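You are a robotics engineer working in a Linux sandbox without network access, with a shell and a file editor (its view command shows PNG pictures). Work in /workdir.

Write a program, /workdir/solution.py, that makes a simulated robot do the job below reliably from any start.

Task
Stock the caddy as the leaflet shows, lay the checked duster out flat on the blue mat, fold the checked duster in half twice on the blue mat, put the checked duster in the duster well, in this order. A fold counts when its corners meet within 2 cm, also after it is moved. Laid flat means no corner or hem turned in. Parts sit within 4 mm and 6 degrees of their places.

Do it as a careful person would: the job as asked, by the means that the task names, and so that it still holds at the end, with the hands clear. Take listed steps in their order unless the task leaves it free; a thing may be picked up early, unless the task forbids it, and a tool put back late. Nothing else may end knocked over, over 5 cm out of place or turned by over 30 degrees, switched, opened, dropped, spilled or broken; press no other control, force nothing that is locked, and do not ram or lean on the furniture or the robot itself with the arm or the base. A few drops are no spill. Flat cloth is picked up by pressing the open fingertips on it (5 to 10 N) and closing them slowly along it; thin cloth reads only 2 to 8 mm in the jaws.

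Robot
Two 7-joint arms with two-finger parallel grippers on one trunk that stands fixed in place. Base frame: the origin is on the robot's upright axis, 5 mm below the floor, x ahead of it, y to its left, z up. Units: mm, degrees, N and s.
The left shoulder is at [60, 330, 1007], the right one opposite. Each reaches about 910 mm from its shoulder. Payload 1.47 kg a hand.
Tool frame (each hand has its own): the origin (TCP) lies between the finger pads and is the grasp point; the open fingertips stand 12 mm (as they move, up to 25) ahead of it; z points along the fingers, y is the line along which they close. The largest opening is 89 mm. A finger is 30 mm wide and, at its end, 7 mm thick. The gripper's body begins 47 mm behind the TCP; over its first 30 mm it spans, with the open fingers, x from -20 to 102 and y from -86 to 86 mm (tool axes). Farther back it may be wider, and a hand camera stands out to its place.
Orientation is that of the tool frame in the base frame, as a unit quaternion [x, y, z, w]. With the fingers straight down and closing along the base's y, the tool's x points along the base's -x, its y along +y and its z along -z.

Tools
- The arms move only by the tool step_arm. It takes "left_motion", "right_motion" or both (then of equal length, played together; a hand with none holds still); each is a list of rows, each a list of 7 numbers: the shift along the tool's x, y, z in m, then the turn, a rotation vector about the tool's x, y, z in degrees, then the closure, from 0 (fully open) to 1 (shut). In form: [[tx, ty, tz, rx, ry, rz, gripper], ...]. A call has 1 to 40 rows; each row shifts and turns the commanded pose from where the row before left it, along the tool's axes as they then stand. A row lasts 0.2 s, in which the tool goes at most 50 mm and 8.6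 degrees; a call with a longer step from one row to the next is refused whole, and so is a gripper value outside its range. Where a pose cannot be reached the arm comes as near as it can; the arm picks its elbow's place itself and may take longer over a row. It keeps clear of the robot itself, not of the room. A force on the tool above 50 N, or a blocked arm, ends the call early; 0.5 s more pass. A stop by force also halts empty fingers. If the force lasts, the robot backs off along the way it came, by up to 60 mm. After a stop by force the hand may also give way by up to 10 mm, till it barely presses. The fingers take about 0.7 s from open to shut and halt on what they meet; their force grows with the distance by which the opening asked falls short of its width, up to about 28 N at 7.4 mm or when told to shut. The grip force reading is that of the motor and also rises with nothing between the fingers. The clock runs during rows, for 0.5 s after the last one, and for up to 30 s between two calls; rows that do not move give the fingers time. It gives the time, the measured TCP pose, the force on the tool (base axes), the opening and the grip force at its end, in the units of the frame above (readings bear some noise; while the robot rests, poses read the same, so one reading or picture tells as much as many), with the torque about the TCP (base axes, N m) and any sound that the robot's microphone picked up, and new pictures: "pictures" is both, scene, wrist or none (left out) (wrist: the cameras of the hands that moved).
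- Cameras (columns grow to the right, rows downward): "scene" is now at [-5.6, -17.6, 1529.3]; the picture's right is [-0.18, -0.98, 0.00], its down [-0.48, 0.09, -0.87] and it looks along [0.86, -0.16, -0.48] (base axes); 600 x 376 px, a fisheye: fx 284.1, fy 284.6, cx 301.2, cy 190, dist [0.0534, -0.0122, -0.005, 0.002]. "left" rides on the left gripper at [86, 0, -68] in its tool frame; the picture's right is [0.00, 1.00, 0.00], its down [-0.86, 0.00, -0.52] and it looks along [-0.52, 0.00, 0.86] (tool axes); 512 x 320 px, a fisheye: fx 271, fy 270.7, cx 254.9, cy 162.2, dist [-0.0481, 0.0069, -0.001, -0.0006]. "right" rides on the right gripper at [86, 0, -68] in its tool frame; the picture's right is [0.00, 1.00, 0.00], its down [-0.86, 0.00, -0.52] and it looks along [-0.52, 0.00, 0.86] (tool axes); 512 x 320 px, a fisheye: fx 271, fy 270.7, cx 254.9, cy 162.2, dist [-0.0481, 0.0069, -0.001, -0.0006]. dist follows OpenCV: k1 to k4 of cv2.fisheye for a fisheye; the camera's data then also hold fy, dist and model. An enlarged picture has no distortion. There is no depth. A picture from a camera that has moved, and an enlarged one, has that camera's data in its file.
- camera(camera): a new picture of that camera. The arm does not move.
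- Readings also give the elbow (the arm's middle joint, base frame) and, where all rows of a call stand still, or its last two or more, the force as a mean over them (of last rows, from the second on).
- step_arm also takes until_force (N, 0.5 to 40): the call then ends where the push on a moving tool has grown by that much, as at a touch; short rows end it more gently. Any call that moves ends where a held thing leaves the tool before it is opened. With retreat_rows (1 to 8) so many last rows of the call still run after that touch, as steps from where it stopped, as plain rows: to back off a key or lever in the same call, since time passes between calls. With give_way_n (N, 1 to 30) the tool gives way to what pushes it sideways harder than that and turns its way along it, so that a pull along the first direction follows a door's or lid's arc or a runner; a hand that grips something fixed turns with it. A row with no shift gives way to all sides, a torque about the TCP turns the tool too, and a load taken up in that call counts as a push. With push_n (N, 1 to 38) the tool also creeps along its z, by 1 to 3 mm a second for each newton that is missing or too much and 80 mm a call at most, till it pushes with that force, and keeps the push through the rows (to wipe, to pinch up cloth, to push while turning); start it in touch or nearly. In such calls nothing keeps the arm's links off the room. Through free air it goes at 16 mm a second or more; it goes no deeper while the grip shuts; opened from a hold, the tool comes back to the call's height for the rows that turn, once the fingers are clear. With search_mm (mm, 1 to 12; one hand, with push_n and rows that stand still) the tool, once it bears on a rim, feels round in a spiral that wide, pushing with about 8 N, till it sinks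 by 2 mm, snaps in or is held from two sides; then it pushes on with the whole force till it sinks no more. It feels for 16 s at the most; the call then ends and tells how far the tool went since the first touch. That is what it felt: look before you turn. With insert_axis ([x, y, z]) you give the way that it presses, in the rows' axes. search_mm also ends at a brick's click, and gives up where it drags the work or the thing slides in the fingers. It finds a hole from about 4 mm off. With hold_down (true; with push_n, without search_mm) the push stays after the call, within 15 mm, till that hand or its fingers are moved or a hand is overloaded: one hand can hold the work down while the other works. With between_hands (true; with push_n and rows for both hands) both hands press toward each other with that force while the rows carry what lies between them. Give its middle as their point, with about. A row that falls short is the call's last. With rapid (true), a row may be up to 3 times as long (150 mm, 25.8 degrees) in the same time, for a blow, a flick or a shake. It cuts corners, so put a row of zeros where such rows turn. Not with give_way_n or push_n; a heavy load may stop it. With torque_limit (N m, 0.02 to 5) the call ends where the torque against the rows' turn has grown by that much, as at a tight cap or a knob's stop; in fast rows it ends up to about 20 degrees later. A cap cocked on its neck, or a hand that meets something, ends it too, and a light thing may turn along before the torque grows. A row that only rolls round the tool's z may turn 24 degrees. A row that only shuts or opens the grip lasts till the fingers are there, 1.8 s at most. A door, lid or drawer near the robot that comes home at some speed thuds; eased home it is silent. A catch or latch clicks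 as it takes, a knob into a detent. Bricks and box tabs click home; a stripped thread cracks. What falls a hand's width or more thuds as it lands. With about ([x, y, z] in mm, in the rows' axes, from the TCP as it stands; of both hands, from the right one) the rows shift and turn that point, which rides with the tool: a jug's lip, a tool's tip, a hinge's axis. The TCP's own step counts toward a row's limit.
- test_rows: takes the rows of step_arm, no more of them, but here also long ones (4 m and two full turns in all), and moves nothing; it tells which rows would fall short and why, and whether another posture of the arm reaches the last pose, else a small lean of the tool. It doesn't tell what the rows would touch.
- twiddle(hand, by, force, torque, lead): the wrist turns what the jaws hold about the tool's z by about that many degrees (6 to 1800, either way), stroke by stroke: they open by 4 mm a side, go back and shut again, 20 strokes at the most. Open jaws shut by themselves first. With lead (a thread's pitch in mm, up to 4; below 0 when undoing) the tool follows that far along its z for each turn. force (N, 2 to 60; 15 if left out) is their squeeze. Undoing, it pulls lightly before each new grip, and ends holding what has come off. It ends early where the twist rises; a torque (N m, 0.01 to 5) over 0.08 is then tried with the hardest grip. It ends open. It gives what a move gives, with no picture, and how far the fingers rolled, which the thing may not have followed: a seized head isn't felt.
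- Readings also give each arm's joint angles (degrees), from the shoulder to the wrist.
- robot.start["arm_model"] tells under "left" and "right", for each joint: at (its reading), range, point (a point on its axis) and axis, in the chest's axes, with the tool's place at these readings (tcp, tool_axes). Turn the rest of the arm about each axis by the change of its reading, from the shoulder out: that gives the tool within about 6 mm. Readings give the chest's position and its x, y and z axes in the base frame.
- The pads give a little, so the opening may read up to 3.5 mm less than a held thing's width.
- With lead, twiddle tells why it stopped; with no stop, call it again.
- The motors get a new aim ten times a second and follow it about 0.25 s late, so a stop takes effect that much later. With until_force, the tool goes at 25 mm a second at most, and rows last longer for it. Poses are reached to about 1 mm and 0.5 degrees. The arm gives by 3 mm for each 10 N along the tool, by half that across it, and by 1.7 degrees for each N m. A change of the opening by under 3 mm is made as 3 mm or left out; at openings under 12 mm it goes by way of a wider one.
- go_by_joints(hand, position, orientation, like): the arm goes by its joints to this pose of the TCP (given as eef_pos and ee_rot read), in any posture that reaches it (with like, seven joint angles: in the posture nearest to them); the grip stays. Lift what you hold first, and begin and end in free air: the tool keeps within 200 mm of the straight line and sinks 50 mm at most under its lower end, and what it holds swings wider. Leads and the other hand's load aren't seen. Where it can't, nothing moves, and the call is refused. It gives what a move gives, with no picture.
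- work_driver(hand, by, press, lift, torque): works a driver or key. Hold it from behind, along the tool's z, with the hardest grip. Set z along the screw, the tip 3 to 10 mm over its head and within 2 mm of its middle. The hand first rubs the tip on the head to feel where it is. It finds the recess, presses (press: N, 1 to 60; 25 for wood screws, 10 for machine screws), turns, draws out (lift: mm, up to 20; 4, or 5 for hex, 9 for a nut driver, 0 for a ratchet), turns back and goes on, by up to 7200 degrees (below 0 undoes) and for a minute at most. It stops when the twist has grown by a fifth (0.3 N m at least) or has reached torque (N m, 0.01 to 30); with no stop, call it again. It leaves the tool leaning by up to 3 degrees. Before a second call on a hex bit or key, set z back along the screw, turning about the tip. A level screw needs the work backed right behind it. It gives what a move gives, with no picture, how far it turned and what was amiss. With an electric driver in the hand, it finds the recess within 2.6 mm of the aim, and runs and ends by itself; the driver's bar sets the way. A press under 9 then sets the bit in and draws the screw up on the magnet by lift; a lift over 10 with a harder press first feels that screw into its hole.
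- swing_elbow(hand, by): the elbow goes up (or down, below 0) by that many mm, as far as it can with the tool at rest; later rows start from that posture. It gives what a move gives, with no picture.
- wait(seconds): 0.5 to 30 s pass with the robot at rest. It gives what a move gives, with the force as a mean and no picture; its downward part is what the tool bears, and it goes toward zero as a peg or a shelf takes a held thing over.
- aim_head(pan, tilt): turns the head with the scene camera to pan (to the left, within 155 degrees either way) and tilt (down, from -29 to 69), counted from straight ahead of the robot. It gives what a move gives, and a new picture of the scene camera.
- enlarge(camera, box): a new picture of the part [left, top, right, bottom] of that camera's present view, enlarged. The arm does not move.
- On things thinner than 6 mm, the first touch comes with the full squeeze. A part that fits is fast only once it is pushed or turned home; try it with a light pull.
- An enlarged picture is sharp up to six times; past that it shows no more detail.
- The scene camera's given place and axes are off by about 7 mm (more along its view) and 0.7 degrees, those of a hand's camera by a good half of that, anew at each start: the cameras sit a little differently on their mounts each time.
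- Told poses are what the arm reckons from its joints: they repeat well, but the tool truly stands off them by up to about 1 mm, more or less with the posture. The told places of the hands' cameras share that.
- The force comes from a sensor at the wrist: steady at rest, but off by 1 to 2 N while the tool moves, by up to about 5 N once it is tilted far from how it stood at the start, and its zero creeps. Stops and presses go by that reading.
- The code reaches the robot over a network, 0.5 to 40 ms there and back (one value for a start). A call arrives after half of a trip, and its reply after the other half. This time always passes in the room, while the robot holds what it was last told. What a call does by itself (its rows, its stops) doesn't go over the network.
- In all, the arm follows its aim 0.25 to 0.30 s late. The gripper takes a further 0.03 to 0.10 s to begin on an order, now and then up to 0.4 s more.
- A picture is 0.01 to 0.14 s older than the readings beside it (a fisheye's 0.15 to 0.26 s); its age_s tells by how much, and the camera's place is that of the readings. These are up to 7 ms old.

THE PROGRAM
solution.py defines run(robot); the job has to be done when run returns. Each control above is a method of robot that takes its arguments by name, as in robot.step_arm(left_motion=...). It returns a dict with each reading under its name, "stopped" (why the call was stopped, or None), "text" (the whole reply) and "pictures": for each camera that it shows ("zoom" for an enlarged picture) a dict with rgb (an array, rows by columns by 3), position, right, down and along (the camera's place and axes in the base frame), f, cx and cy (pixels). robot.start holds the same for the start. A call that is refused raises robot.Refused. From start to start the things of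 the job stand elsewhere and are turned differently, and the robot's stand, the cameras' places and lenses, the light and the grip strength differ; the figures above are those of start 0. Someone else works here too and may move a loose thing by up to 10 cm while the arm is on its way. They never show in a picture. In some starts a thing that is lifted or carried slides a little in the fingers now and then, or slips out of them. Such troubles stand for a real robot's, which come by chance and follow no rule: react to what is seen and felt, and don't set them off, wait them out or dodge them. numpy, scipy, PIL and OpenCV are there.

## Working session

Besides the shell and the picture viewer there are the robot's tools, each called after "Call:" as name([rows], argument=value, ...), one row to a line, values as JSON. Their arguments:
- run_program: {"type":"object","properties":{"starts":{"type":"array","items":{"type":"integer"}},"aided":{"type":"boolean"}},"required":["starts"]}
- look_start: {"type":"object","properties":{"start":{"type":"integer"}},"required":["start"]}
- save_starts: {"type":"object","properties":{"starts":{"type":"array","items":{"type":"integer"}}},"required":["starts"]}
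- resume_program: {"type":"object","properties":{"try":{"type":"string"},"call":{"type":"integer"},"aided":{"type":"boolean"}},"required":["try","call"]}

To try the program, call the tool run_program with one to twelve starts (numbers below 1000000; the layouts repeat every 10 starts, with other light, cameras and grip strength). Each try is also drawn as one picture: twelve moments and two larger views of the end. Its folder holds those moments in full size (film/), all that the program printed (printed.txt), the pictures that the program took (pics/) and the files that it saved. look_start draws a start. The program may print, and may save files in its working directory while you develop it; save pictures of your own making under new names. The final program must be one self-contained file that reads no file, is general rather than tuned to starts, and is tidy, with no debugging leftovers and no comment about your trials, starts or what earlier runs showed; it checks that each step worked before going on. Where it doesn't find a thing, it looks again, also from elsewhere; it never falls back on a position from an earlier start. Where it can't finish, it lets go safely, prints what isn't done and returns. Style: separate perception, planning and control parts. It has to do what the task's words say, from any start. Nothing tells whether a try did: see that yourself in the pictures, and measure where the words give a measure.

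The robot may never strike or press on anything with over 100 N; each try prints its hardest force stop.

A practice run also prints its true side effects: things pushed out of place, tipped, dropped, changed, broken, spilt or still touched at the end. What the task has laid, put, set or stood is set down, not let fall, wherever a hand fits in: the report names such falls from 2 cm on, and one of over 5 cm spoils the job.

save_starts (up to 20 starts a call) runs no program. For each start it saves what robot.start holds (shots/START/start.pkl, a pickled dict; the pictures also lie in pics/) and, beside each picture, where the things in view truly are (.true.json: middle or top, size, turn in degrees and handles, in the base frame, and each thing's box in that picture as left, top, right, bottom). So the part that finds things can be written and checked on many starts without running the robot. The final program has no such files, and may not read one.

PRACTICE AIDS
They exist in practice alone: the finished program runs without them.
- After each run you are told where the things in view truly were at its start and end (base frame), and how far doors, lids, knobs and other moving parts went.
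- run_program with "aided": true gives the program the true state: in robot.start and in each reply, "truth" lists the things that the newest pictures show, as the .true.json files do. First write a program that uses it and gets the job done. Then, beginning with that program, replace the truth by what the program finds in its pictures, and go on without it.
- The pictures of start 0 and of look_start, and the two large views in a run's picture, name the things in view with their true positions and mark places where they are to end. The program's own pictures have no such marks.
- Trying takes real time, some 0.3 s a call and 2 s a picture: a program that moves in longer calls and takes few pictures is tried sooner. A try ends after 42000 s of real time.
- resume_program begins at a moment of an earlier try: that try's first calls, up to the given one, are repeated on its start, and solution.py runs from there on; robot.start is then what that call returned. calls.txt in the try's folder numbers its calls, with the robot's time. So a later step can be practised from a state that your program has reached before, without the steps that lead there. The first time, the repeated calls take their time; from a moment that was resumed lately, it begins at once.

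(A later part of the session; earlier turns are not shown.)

View /workdir/tmp/a.png

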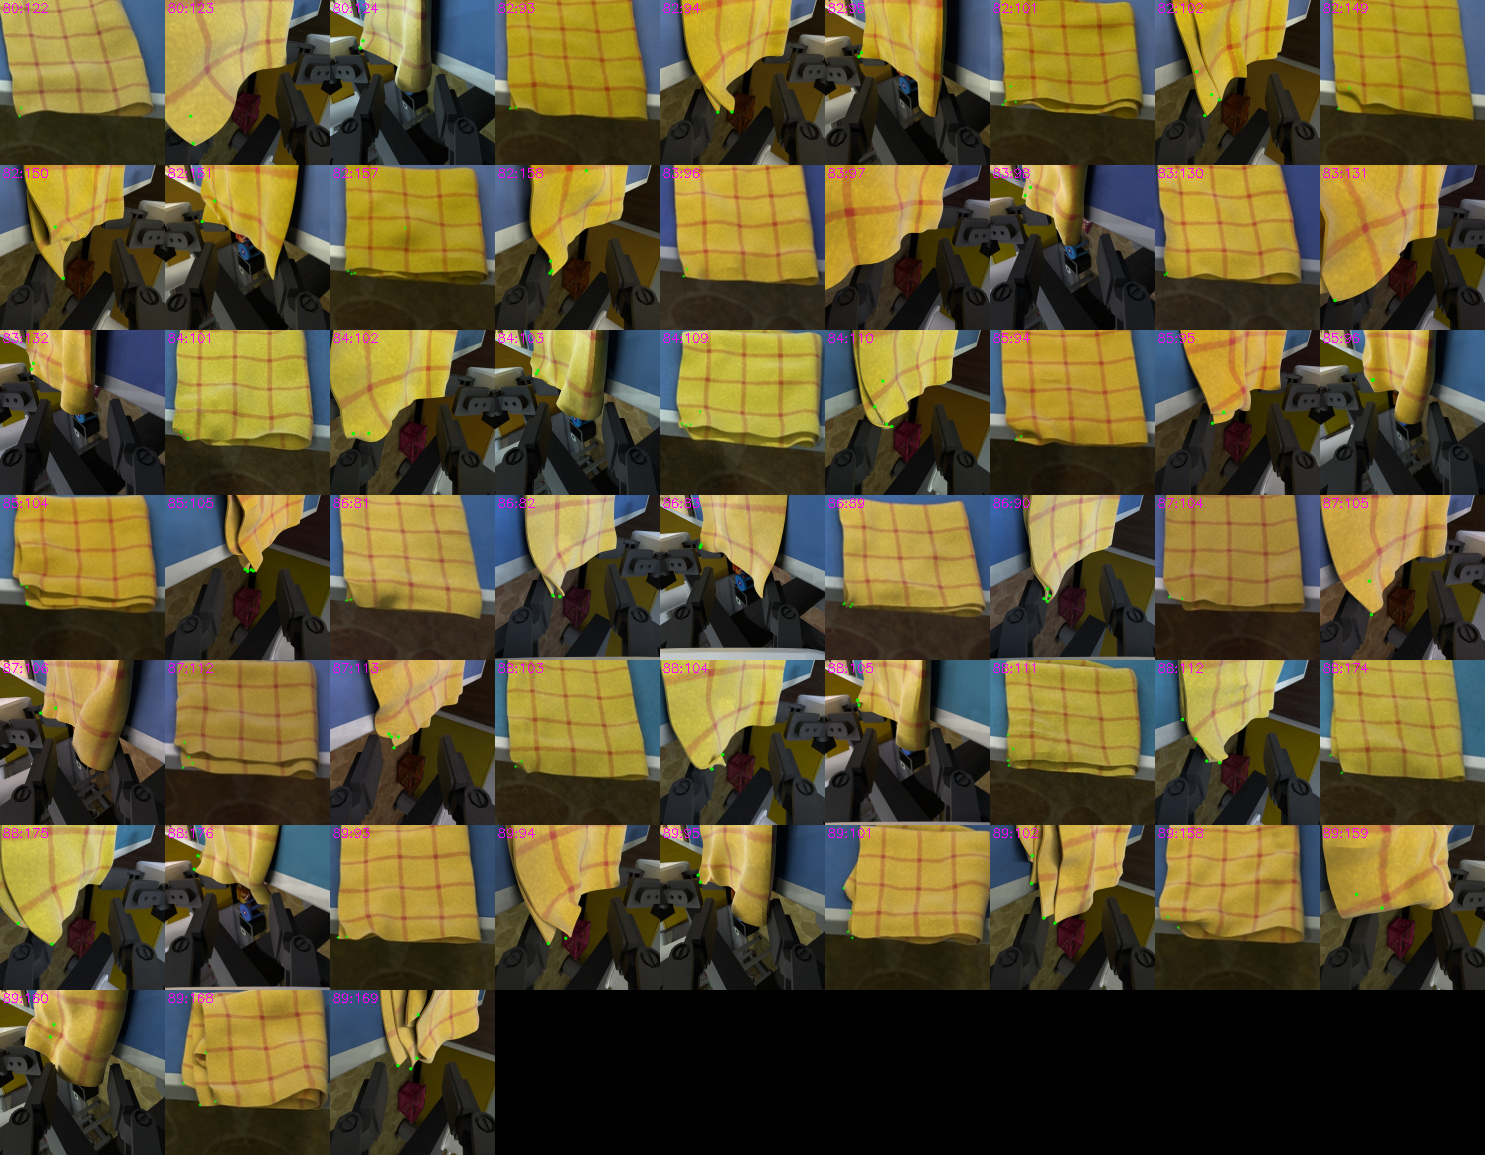

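```bash
cd /workdir && ls && wc -l src/* src_090/*
```

```text
__pycache__
build.sh
exp
last.sh
lg.sh
lib.py
mk.sh
mksite.py
mont.py
old
ortho.py
pick.py
pics
runs
shots
show.py
sm.sh
solution.py
src
src_040
src_064
src_090
start0
tmp
    88 src/dev.py
    85 src/explib.py
   195 src/p1_base.py
   195 src/p2_models.py
   262 src/p3_see.py
   261 src/p4_parts.py
   189 src/p5_cloth.py
   143 src/p6_plan.py
   218 src/p75_clothplan.py
   142 src/p7_partplan.py
   205 src/p8_control.py
    77 src/p90_site.py
   196 src/p92_stock.py
   430 src/p94_duster.py
    88 src_090/dev.py
    85 src_090/explib.py
   195 src_090/p1_base.py
   195 src_090/p2_models.py
   262 src_090/p3_see.py
   261 src_090/p4_parts.py
   181 src_090/p5_cloth.py
   143 src_090/p6_plan.py
   228 src_090/p75_clothplan.py
   142 src_090/p7_partplan.py
   211 src_090/p8_control.py
    77 src_090/p90_site.py
   196 src_090/p92_stock.py
   447 src_090/p94_duster.py
  5397 total
```

```bash
cd /workdir && cat src/p94_duster.py
```

```text
# ======================================================================================
# The job: the duster
# ======================================================================================

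TIP_DEPTH, DEEP_DEPTH, SHARP_CORNER = 19, 28, 19


class ClothHandler:
    """Looks at the duster, pinches it and lets it go."""

    def __init__(self, site):
        self.site, self.arms, self.mat = site, site.arms, site.mat
        self.ahead, self.left = site.mat.R[:, 0], site.mat.R[:, 1]
        sheet = self.look()
        self.warmth, foot = sheet.warmth, leaflet_foot(sheet.view, self.mat)
        self.relief = site.relief([box.placed(self.mat) for box in leaflet_boxes(foot)])
        # Where its far left corner is to lie (in the mat's frame): as nearly between the arms as the mat allows.
        self.far_hem = min(115, foot - 40)
        self.left_hem = float(np.clip(100 - self.mat.p[1], 100, 215))
        log("foot", foot, self.far_hem, self.left_hem)  # DEV

    def outline_in(self, view, near=None):
        return Silhouette(view, self.mat * Pose([-6, -4, 0]), MAT_SIZE / 2 + [7, 10], near=near)

    def look(self, hands=HANDS):
        """The duster on the mat, seen from the head with these hands out of the way."""
        self.arms.park({hand: CLEAR_OF_MAT[hand] for hand in hands})
        DEV["tag"] = "s"  # DEV
        sheet = self.outline_in(self.site.cameras.look("scene", self.mat.p, 300))
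        log_cloth(self, sheet)  # DEV
        return sheet

    def refind(self, hand, tip, reach=35):
        found = self.outline_in(self.site.cameras.look(hand, tip.p, 65 + reach), tip.p + 8 * tip.inward).refind(tip, reach)
        if found is None:
            raise Trouble("the duster has been moved")
        return found

    def approach(self, paths):
        """Moves these hands, while a hand that has nothing to do goes out of their way."""
        idle = {hand: CLEAR_OF_MAT[hand] for hand in HANDS if not self.arms.holds(hand)
                and norm(self.arms.pose(hand).p - CLEAR_OF_MAT[hand].p) > 10}
        self.arms.travel({**idle, **paths}, settle=3)

    def peek(self, tip):
        """Finds a tip with the nearer hand's camera from straight above, where its height does not matter."""
        hand = min(HANDS, key=lambda side: abs(norm(tip.p - SHOULDERS[side]) - 650))
        self.arms.closure[hand] = 0.0
        self.approach({hand: peek_pose(hand, tip.p)})
        DEV["tag"] = "peek"  # DEV
        return self.refind(hand, tip)

    def hover(self, pinches):
        for hand, pinch in pinches.items():
            self.arms.closure[hand] = closure_for(pinch.opening)
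        self.approach({hand: pinch.pose.shifted(160 * UP) for hand, pinch in pinches.items()})
        self.arms.move({hand: pinch.pose.shifted(PINCH_HOVER * UP) for hand, pinch in pinches.items()}, settle=3)

    def set_down(self, pinches):
        arms = self.arms
        for hand, pinch in pinches.items():
            arms.closure[hand] = closure_for(pinch.opening)
        arms.move({hand: [pinch.pose.shifted(rise * UP - pinch.shift) for rise in (35, 9)]
                   for hand, pinch in pinches.items()}, speed=90)
        for hand in pinches:
            arms.touch(hand, arms.pose(hand).shifted(-25 * UP), 3, speed=12)

    def stroke(self, pinches, force, opening):
        """Sets the fingertips down and moves them along the cloth to this opening."""
        arms = self.arms
        self.set_down(pinches)
        arms.press_and_grip({hand: pinch.shift for hand, pinch in pinches.items()}, force, opening)
        forces = [arms.force(hand) for hand in pinches]  # DEV
        arms.lift(pinches, 14, 60)
        log("gather" if opening == 0 else "smooth", DEV["n"], [(h, self.mat.local(p.point)[:2], tool_coordinates(h, p.pose)[3:].round(), p.opening, arms.opening(h)) for h, p in pinches.items()], forces)  # DEV

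    def gather(self, pinches):
        self.stroke(pinches, 7, 0)

    def take(self, pinches, reach=35):
        """Pinches tips one after the other, each where the hand's camera finds it."""
        self.hover(pinches)
        for hand, pinch in pinches.items():
            for deeper in (0, 4, 9, 16):
                DEV["tag"] = "hover"  # DEV
                aimed = pinch.aimed_at(self.refind(hand, pinch.tip, reach), deeper)
                self.gather({hand: aimed})
                if self.arms.opening(hand) > DOUBLED_CLOTH:
                    break
                self.arms.move({hand: aimed.pose.shifted(6 * UP)}, speed=60)
                self.arms.grip({hand: aimed.opening})
                self.arms.move({hand: pinch.pose.shifted(PINCH_HOVER * UP)}, speed=120, settle=3)
            else:
                raise Trouble("the duster could not be pinched")

    def release(self, hands):
        self.arms.grip(dict.fromkeys(hands, RELEASE_OPENING))
        self.arms.play(self.arms.rows_along({hand: [self.arms.pose(hand) * Pose(-32 * UP)] for hand in hands}, 50))
        self.arms.lift(hands, 150, 200)

    def lay_down(self, paths, speed):
        """Follows the paths, lets go at their ends and rises."""
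        self.arms.move(paths, speed=speed, loaded=True)
        log_truth(self, "down")  # DEV
        self.release(paths)

    def carry(self, pinches, paths, least_opening):
        """Pinches the cloth and lays it down along the paths."""
        self.hover(pinches)
        self.stroke(pinches, 5, 0)
        record(self, "pinched", pinches)  # DEV
        if min(map(self.arms.opening, pinches)) < least_opening:
            raise Trouble("the fingers did not catch the duster")
        self.lay_down(paths, 90)

    def let_go(self):
        """Lowers whatever the hands still hold onto the mat, opens them and raises them."""
        arms, paths = self.arms, {}
        arms.aims.clear()
        for hand in HANDS:
            if arms.holds(hand):
                pose = arms.pose(hand)
                place = self.mat(np.clip(self.mat.local(pose.p), [-120, -200, 35], [self.far_hem, 200, 35]))
                above = at_height(place, max(pose.p[2], place[2]))
                paths[hand] = [within_reach(hand, Pose(p, pose.R)) for p in (at_height(pose.p, above[2]), above, place)]
        if paths:
            arms.play(arms.rows_along(paths, 80))
            self.release(paths)
        arms.grip(dict.fromkeys(HANDS, 30))
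        arms.lift([hand for hand in HANDS if arms.pose(hand).p[2] < self.mat.p[2] + 180], 170, 120)


class Spreader(ClothHandler):
    """Turns the heap into a flat square."""

    def spread(self, loose_side=180):
        """Lays the duster out until it lies flat and true; gives its corners. A heap is first taken at loose_side."""
        setbacks = 0
        for attempt in range(12):
            corners = None
            try:
                sheet = self.fetch()
                if sheet.lies_open():
                    sheet, corners = self.smooth_corners(sheet)
                    if corners and self.suits_folding(sheet, corners, attempt):
                        return sheet, corners
                pinches, yaws = self.take_hem(sheet, corners, setbacks // 2) or self.draw_out(sheet, loose_side)
                self.lay_out(pinches, yaws, self.stretch(pinches, yaws))
                setbacks = 0
            except Trouble:
                setbacks += 1
                log("TROUBLE", traceback.format_exc().splitlines()[-1])  # DEV
                self.let_go()
            loose_side = 180 + 70 * np.sin(2 * attempt + 1)
        raise Trouble("the duster does not lie flat")

    def fetch(self):
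        """Gives the duster on the mat, after bringing it back there if it lies in the well or on the way to it."""
        for _ in range(3):
            sheet = self.look()
            if sheet.share > 0.12 and self.mat.local(sheet.middle)[1] < 190:
                return sheet
            self.arms.park(PARKED)
            frame = self.site.caddy * Pose([-30, -110, 5])
            sheet = Silhouette(self.site.cameras.look("scene", frame.p, 300), frame, (190, 220), 0.72 * self.warmth)
            self.carry(*plan_fetching(sheet.inner_points(), self.relief), 0.5)
        raise Trouble("the duster does not come back onto the mat")

    def smooth_corners(self, sheet):
        """Measures the corners closely and smooths blunt ones; gives the sheet and, if all of them show, the corners."""
        for tolerances in ((8, -np.inf, -np.inf, 8), (14,) * 4, (np.inf,) * 4):
            try:
                corners = [self.peek(corner) for corner in sheet.corners]
            except Trouble:
                return sheet, None
            log("peek", DEV["n"], [(self.mat.local(t.p)[:2].round(), round(t.bluntness)) for t in corners]); DEV["quad"] = sheet; record(self, "PEEK", corners)  # DEV
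            blunt = [corner for corner, tolerance in zip(corners, tolerances) if corner.bluntness > tolerance]
            if not blunt:
                return sheet, corners
            for corner in blunt:
                how = DEV["how"] = DEV["rng"].choice(["smooth", "both"]); DEV["at"] = corner.p; record(self, "before", None)  # DEV
                self.smooth(corner)
                if how == "both": corner = self.peek(corner); record(self, "smoothed", None); self.pat(corner)  # DEV
                log_truth(self, "patted"); record(self, "patted", None)  # DEV
            sheet = self.look()

    def smooth(self, corner):
        """Strokes a corner outward with opening fingers, if a hand can get there."""
        start = corner.p + 30 * corner.inward
        options = [option for hand in HANDS for option in smoothing_options(hand, start, -corner.inward, self.relief)]
        if options:
            strokes = choose([options])
            self.hover(strokes)
            self.stroke(strokes, 5, SMOOTHING_SPAN)
            self.arms.lift(strokes, 150, 200)

    def pat(self, corner):
        """Pushes a tip that stands up outward and presses it down, if a hand can get there."""
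        options = [option for hand in HANDS for option in patting_options(hand, corner, self.relief)]
        if options:
            (hand, pat), = choose([options]).items()
            self.hover({hand: pat})
            path = [pat.pose.shifted(rise * UP - back * pat.shift) for rise, back in ((35, 1), (9, 1), (8, 0))]
            self.arms.move({hand: path}, speed=60)
            self.arms.press(hand, 6)
            self.arms.lift([hand], 150, 200)

    def suits_folding(self, sheet, corners, leniency):
        places = self.mat.local([corner.p for corner in sheet.corners])
        log("misfit", fold_misfit(places), fold_misfit(np.array([c.p for c in corners])))  # DEV
        return (max(corner.bluntness for corner in corners) <= SHARP_CORNER and fold_misfit(places) < 10 + leniency
                and np.all(np.abs(places[:, :2]) < MAT_SIZE / 2 + 3) and abs(heading(places[2] - places[3])) < 15)

    def draw_out(self, sheet, side):
        """Lifts the heap by its tip on this side and trails it across the mat; the left hand takes the trailing end."""
        pinches = choose([tip_options("right", sheet.extreme(toward(side)), DEEP_DEPTH, self.relief)])
        stations = [(pinches["right"].point + 180 * UP, pinches["right"].yaw),
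                    *((self.mat([-60, y, z]), -30) for y, z in ((190, 390), (165, 340), (20, 150), (-60, 85)))]
        path = plan_route(pinches, {"right": stations}, self.relief)["right"]
        self.take(pinches, reach=60)
        self.arms.move({"right": path[:2]}, speed=180, settle=4)
        self.arms.move({"right": path[2:]}, speed=140)
        tail = self.look(["left"]).extreme(self.left)
        left = choose([tip_options("left", tail, DEEP_DEPTH, self.relief), [Option("right", path[-1], 0)]],
                      rises=(0, PINCH_HOVER, 160))["left"]
        self.take({"left": left}, reach=60)
        return {"left": left, **pinches}, {"left": -45, "right": 45}

    def take_hem(self, sheet, corners, rank):
        """Pinches the two tips that most likely are the ends of a hem, or the pair of this rank after them, if any.

        Gives the pinches and how each is to be turned. Once all corners show, the blunter ones are left to trail.
        """
        if sheet.share < 0.42:
            return None
        if corners:
            pairs = [(-(a.bluntness + b.bluntness) / 30, (a, b)) for a, b in zip(corners, corners[1:] + corners[:1])]
        else:
            pairs = [(sheet.hem_likeness(a, b), (a, b)) for a, b in itertools.combinations(sheet.tips(), 2)
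                     if norm(a.p - b.p) > 130]
        plans = []
        for merit, pair in sorted(pairs, key=lambda scored: -scored[0])[:5]:
            for tips in (dict(zip(HANDS, pair)), dict(zip(HANDS, pair[::-1]))):
                line = unit(tips["left"].p - tips["right"].p)
                face = np.sign(np.cross(line, sheet.middle - tips["right"].p)[2])
                goals = {hand: Tip(self.mat([self.far_hem, y, 0]), face * unit(-self.ahead + side * self.left))
                         for hand, y, side in (("left", self.left_hem, -1), ("right", self.left_hem - DUSTER_SIZE, 1))}
                if line @ self.left > -0.3:
                    with contextlib.suppress(Trouble):
                        pinches = choose([tip_options(hand, tip, TIP_DEPTH if tip.trueness > 0.55 else DEEP_DEPTH,
                                                      self.relief, goals[hand]) for hand, tip in tips.items()],
                                         rises=(0, -PINCH_HOVER))
                        cost = sum(pinch.cost for pinch in pinches.values()) / 500 - 0.1 * line @ self.left
                        plans.append((merit - cost, pinches, goals))
                        log("   pair", [(self.mat.local(t.p)[:2].round(), t.trueness) for t in tips.values()], merit, cost)  # DEV
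        if len(plans) <= rank:
            return None
        _, pinches, goals = sorted(plans, key=lambda plan: -plan[0])[rank]
        self.take(pinches, reach=50)
        return pinches, {hand: pinches[hand].yaw_for(goal.inward, goal.p) for hand, goal in goals.items()}

    def stretch(self, pinches, yaws):
        """Lifts the cloth and draws the hands apart until it is taut; gives the width between them."""
        held = {hand: self.arms.pose(hand)(pinch.pose.local(pinch.point)) for hand, pinch in pinches.items()}
        slack = np.clip(norm(held["left"] - held["right"]), 130, 215)
        stations = {}
        for hand, y in (("left", 185), ("right", 185 - slack)):
            low, high = at_height(held[hand], self.mat.p[2] + 110), self.mat([-80, y, 310])
            yaw = tool_coordinates(hand, self.arms.pose(hand))[3]
            stations[hand] = [(low + share * (high - low), yaw + share * (yaws[hand] - yaw)) for share in (0.1, 0.5, 1)]
        paths = plan_route(pinches, stations, self.relief)
        self.arms.move(paths, speed=160, loaded=True)
        self.arms.touch("right", paths["right"][-1].shifted((slack - 420) * self.left), 2.5)
        width = norm(self.arms.pose("left")([0, 0, 25]) - self.arms.pose("right")([0, 0, 25]))
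        log("width", width, self.arms.force("right"), [self.arms.opening(h) for h in HANDS])  # DEV
        if min(map(self.arms.opening, HANDS)) < 1:
            raise Trouble("the duster slipped out of the fingers")
        return width

    def lay_out(self, pinches, yaws, width):
        """Lets the cloth hang in front of the table and draws it over the edge onto the mat."""
        inset = norm(pinches["left"].point - pinches["left"].tip.p) / np.sqrt(2)
        end = self.far_hem - inset - np.interp(width, (285, 335), (0, 45))
        left = min(max(self.left_hem - inset, width - 205), 195)
        stations = {hand: [(self.mat([x, left + offset, z]), yaws[hand])
                           for x, z in ((-250, 295), (-250, 200), (-150, 90), (end - 40, 22), (end, 4))]
                    for hand, offset in (("left", 0), ("right", 4 - width))}
        self.lay_down(plan_route(pinches, stations, self.relief), 140)


class Folder(Spreader):
    """Folds the duster: takes its near hem over the table's edge, turns it over and lays that hem on the other one."""

    def shove(self, points, motions, opening):
        """Presses open fingers on the cloth at these points, from left to right, and slides it through the motions."""
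        crews = [[hand] for hand in HANDS] if len(points) == 2 else [HANDS]
        presses = choose([[press for hand in crew for press in shoving_options(hand, point, self.left, opening, motions, self.relief)]
                          for crew, point in zip(crews, points)])
        self.hover(presses)
        self.set_down(presses)
        self.arms.wipe({hand: [motion * self.arms.pose(hand) for motion in motions] for hand in presses}, 3)
        log("slid", [(h, p.tilt, self.arms.force(h)) for h, p in presses.items()])  # DEV
        self.arms.lift(presses, 30, 60)
        self.arms.lift(presses, 170, 200)
        return self.look()

    def turn_left(self, sheet, goal):
        """Slides the cloth to goal with a quarter turn, where its corners stay on the mat meanwhile."""
        first, second, third, fourth = (corner.p for corner in sheet.corners)
        middle, spin = (first + second + third + fourth) / 4, 180 - heading(third - second + fourth - first) + self.mat.yaw
        room = MAT_SIZE / 2 + 5 - norm(third - first) / 2
        pivot = self.mat([*np.clip(self.mat.local(goal)[:2], -room, room), 0])
        stations = ((pivot, spin / 20), (pivot, spin / 2), (pivot, spin * 0.9), (goal, spin))
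        return self.shove([middle], [displacement(middle, *station) for station in stations], 80)

    def push_over_edge(self, sheet):
        """Slides the cloth until its near hem juts out over the table's edge; gives the places to grip it at."""
        right, far_right, far_left, left = (corner.p for corner in sheet.corners)
        middle, along = (right + left) / 2, unit(left - right)
        goal = self.mat([TABLE_EDGE - OVERHANG, min(self.mat.local(middle)[1], 180 - norm(left - right) / 2), 0])
        motion, inward = displacement(middle, goal, heading(self.left) - heading(along)), np.cross(along, UP)
        if norm(left - right) > 200:
            slid = self.shove([left + 60 * inward - 50 * along, right + 60 * inward + 50 * along], [motion], 60)
        else:
            slid = self.shove([middle + 75 * inward], [motion], 80)
        log("slid off", [slid.corners[k].p - motion(p) for k, p in ((1, far_right), (2, far_left))])  # DEV
        if max(norm(slid.corners[1].p - motion(far_right)), norm(slid.corners[2].p - motion(far_left))) > 20:
            raise Trouble("the duster did not slide as it should")
        held = {"left": self.mat.local(motion(left)), "right": self.mat.local(motion(right))}
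        DEV["F"] = dict(held=held, slid=self.mat.local([c.p for c in slid.corners]), K0=self.mat.local(true_corners()), n0=DEV["n"]) if DEV["truth"] else {}  # DEV
        return {hand: vec(SCOOP_X, corner[1] - OUTWARD[hand] * SCOOP_DEPTH, 0) for hand, corner in held.items()}

    def scoop(self, grips, layers):
        """Raises the lower fingers under the jutting corners and shuts the upper ones on them."""
        arms, relief = self.arms, self.relief
        arms.closure.update(dict.fromkeys(grips, closure_for(SCOOP_OPENING)))
        arms.travel(side_paths(relief, grips, [(0, 70, 170, 0)], SCOOP_OPENING), settle=0)
        for _ in range(2):
            arms.move(side_paths(relief, grips, SCOOPING, SCOOP_OPENING), speed=70, settle=0)
            joints(self, "low"); wrists(self, "under")  # DEV
            arms.move(side_paths(relief, grips, [(0, 0, 3, 0)], SCOOP_OPENING), speed=30, settle=1)
            wrists(self, "scooped")  # DEV
            arms.move_and_grip(side_paths(relief, grips, [(0, 0, 3, 0)]), 0, 12)
            wrists(self, "shut"); DEV["F"]["op"] = [arms.opening(h) for h in HANDS]  # DEV
            grips = {hand: grip for hand, grip in grips.items() if not -0.4 < arms.opening(hand) - LAYER * layers < 2.5}
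            if not grips:
                return
            arms.move_and_grip(side_paths(relief, grips, [(-6, 50, 25, 0)], SCOOP_OPENING), SCOOP_OPENING, 30)
        raise Trouble("the fingers did not catch the hem")

    def free_corners(self):
        """Where the head finds the far corners of the cloth that the hands have pulled near, in the mat's frame."""
        DEV["tag"] = "pulled"  # DEV
        sheet = Silhouette(self.site.cameras.look("scene", self.mat.p, 300), self.mat * Pose([-60, -4, 0]), (100, 250))
        log_cloth(self, sheet)  # DEV
        return {"left": self.mat.local(sheet.corners[2].p), "right": self.mat.local(sheet.corners[1].p)}

    def free_corner(self, hand, corner):
        """The same, more closely, for the corner under a hand."""
        DEV["tag"] = "aim"  # DEV
        view = self.site.cameras.look(hand, self.mat(corner), 70)
        sheet = Silhouette(view, self.mat * Pose(corner - [10, 10 * OUTWARD[hand], 0]), (45, 45))
        return self.mat.local(sheet.squared_tip(Tip(corner, unit(-self.ahead - OUTWARD[hand] * self.left))))

    def fold(self, sheet, layers):
        """Folds the near half of the cloth onto the far half."""
        arms, relief = self.arms, self.relief
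        grips = self.push_over_edge(sheet)
        self.scoop(grips, layers)
        arms.move(side_paths(relief, grips, PULLING), speed=80, loaded=True)
        joints(self, "pulled")  # DEV
        free = self.free_corners()
        DEV["F"].update(tips=[self.mat.local(arms.pose(h)([0, 0, 25])) for h in HANDS], head=free, K1=self.mat.local(true_corners()), n1=DEV["n"]) if DEV["truth"] else None  # DEV
        arms.move(side_paths(relief, matching_places(grips, free), TURNING_OVER), speed=80, loaded=True)
        near = {hand: self.free_corner(hand, free[hand]) for hand in HANDS}
        places = matching_places(grips, near)
        DEV["F"].update(near=near, places=places, K2=self.mat.local(true_corners()), n2=DEV["n"]) if DEV["truth"] else None  # DEV
        arms.move(side_paths(relief, places, SETTING_DOWN), speed=60, loaded=True)
        wrists(self, "down"); joints(self, "down")  # DEV
        if min(map(arms.opening, HANDS)) < 0.7:
            raise Trouble("the duster slipped out of the fingers")
        arms.grip(dict.fromkeys(HANDS, 14))
        arms.move(side_paths(relief, places, WITHDRAWING[:1]), speed=60, settle=0)
        arms.move(side_paths(relief, places, WITHDRAWING[1:]), settle=0)
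        return self.look()

    def fold_twice(self, sheet):
        """Leaves a square with the duster's four corners at the near left."""
        for layers, which in ((1, "first"), (2, "second")):
            sheet = self.fold(sheet, layers)
            record(self, f"F{layers}", sheet)  # DEV
            if not (0.45 < sheet.share * layers < 0.62 and sheet.raggedness() < 18):
                raise Trouble(f"the {which} fold went wrong")
            sheet = self.turn_left(sheet, self.mat([DUSTER_SIZE / 2 / layers - 180, np.clip(-self.mat.p[1], 0, 95), 0]))
            record(self, "TURNED" if layers == 1 else "READY", sheet)  # DEV
        return sheet


class Duster(Folder):
    """Stows the folded duster."""

    def view_from_above(self, hand, point):
        self.arms.closure[hand] = 0.0
        self.approach({hand: peek_pose(hand, point)})
        DEV["tag"] = "top"  # DEV
        return self.site.cameras.look(hand, point, 150)

    def height_at(self, hand, corner, depths):
        """How high the fingertips come to stand on the layers so far within a corner."""
        pose = probing_pose(hand, corner, depths)
        self.arms.move({hand: [self.arms.pose(hand).shifted(18 * UP), pose.shifted(24 * UP), pose.shifted(12 * UP)]}, speed=90, settle=1)
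        return self.arms.press(hand, 5) - pose.p[2]

    def corners_meet(self, hand, corner):
        self.arms.closure[hand] = 1.0
        self.approach({hand: probing_pose(hand, corner, (0, 0)).shifted(60 * UP)})
        DEV["probes"] = [(d, self.height_at(hand, corner, d), self.arms.force(hand)[2]) for d in ((45, 45), (28, 28), (22, 22), (16, 16), (10, 10), (10, 22), (22, 10), (16, 28), (28, 16), (10, 34), (34, 10), (22, 34), (34, 22), (4, 28), (28, 4), (-12, -12))]  # DEV
        self.arms.lift([hand], 150, 200)
        self.arms.closure[hand] = 0.0

    def stow(self, square):
        """Takes the four corners together over the table's edge, and trails the cloth behind them into the well."""
        grips = {"left": self.push_over_edge(square)["left"]}
        self.scoop(grips, 4)
        self.arms.move(side_paths(self.relief, grips, [(5, 0, 35, 0)]), speed=70, settle=0)
        self.lay_down(plan_stowing(self.arms.pose("left"), self.site.caddy, self.relief), 80)
        square = Silhouette(self.view_from_above("left", self.site.caddy.p), self.site.caddy, (WELL_SIZE / 2,) * 2)
        record(self, "WELL", square)  # DEV
```

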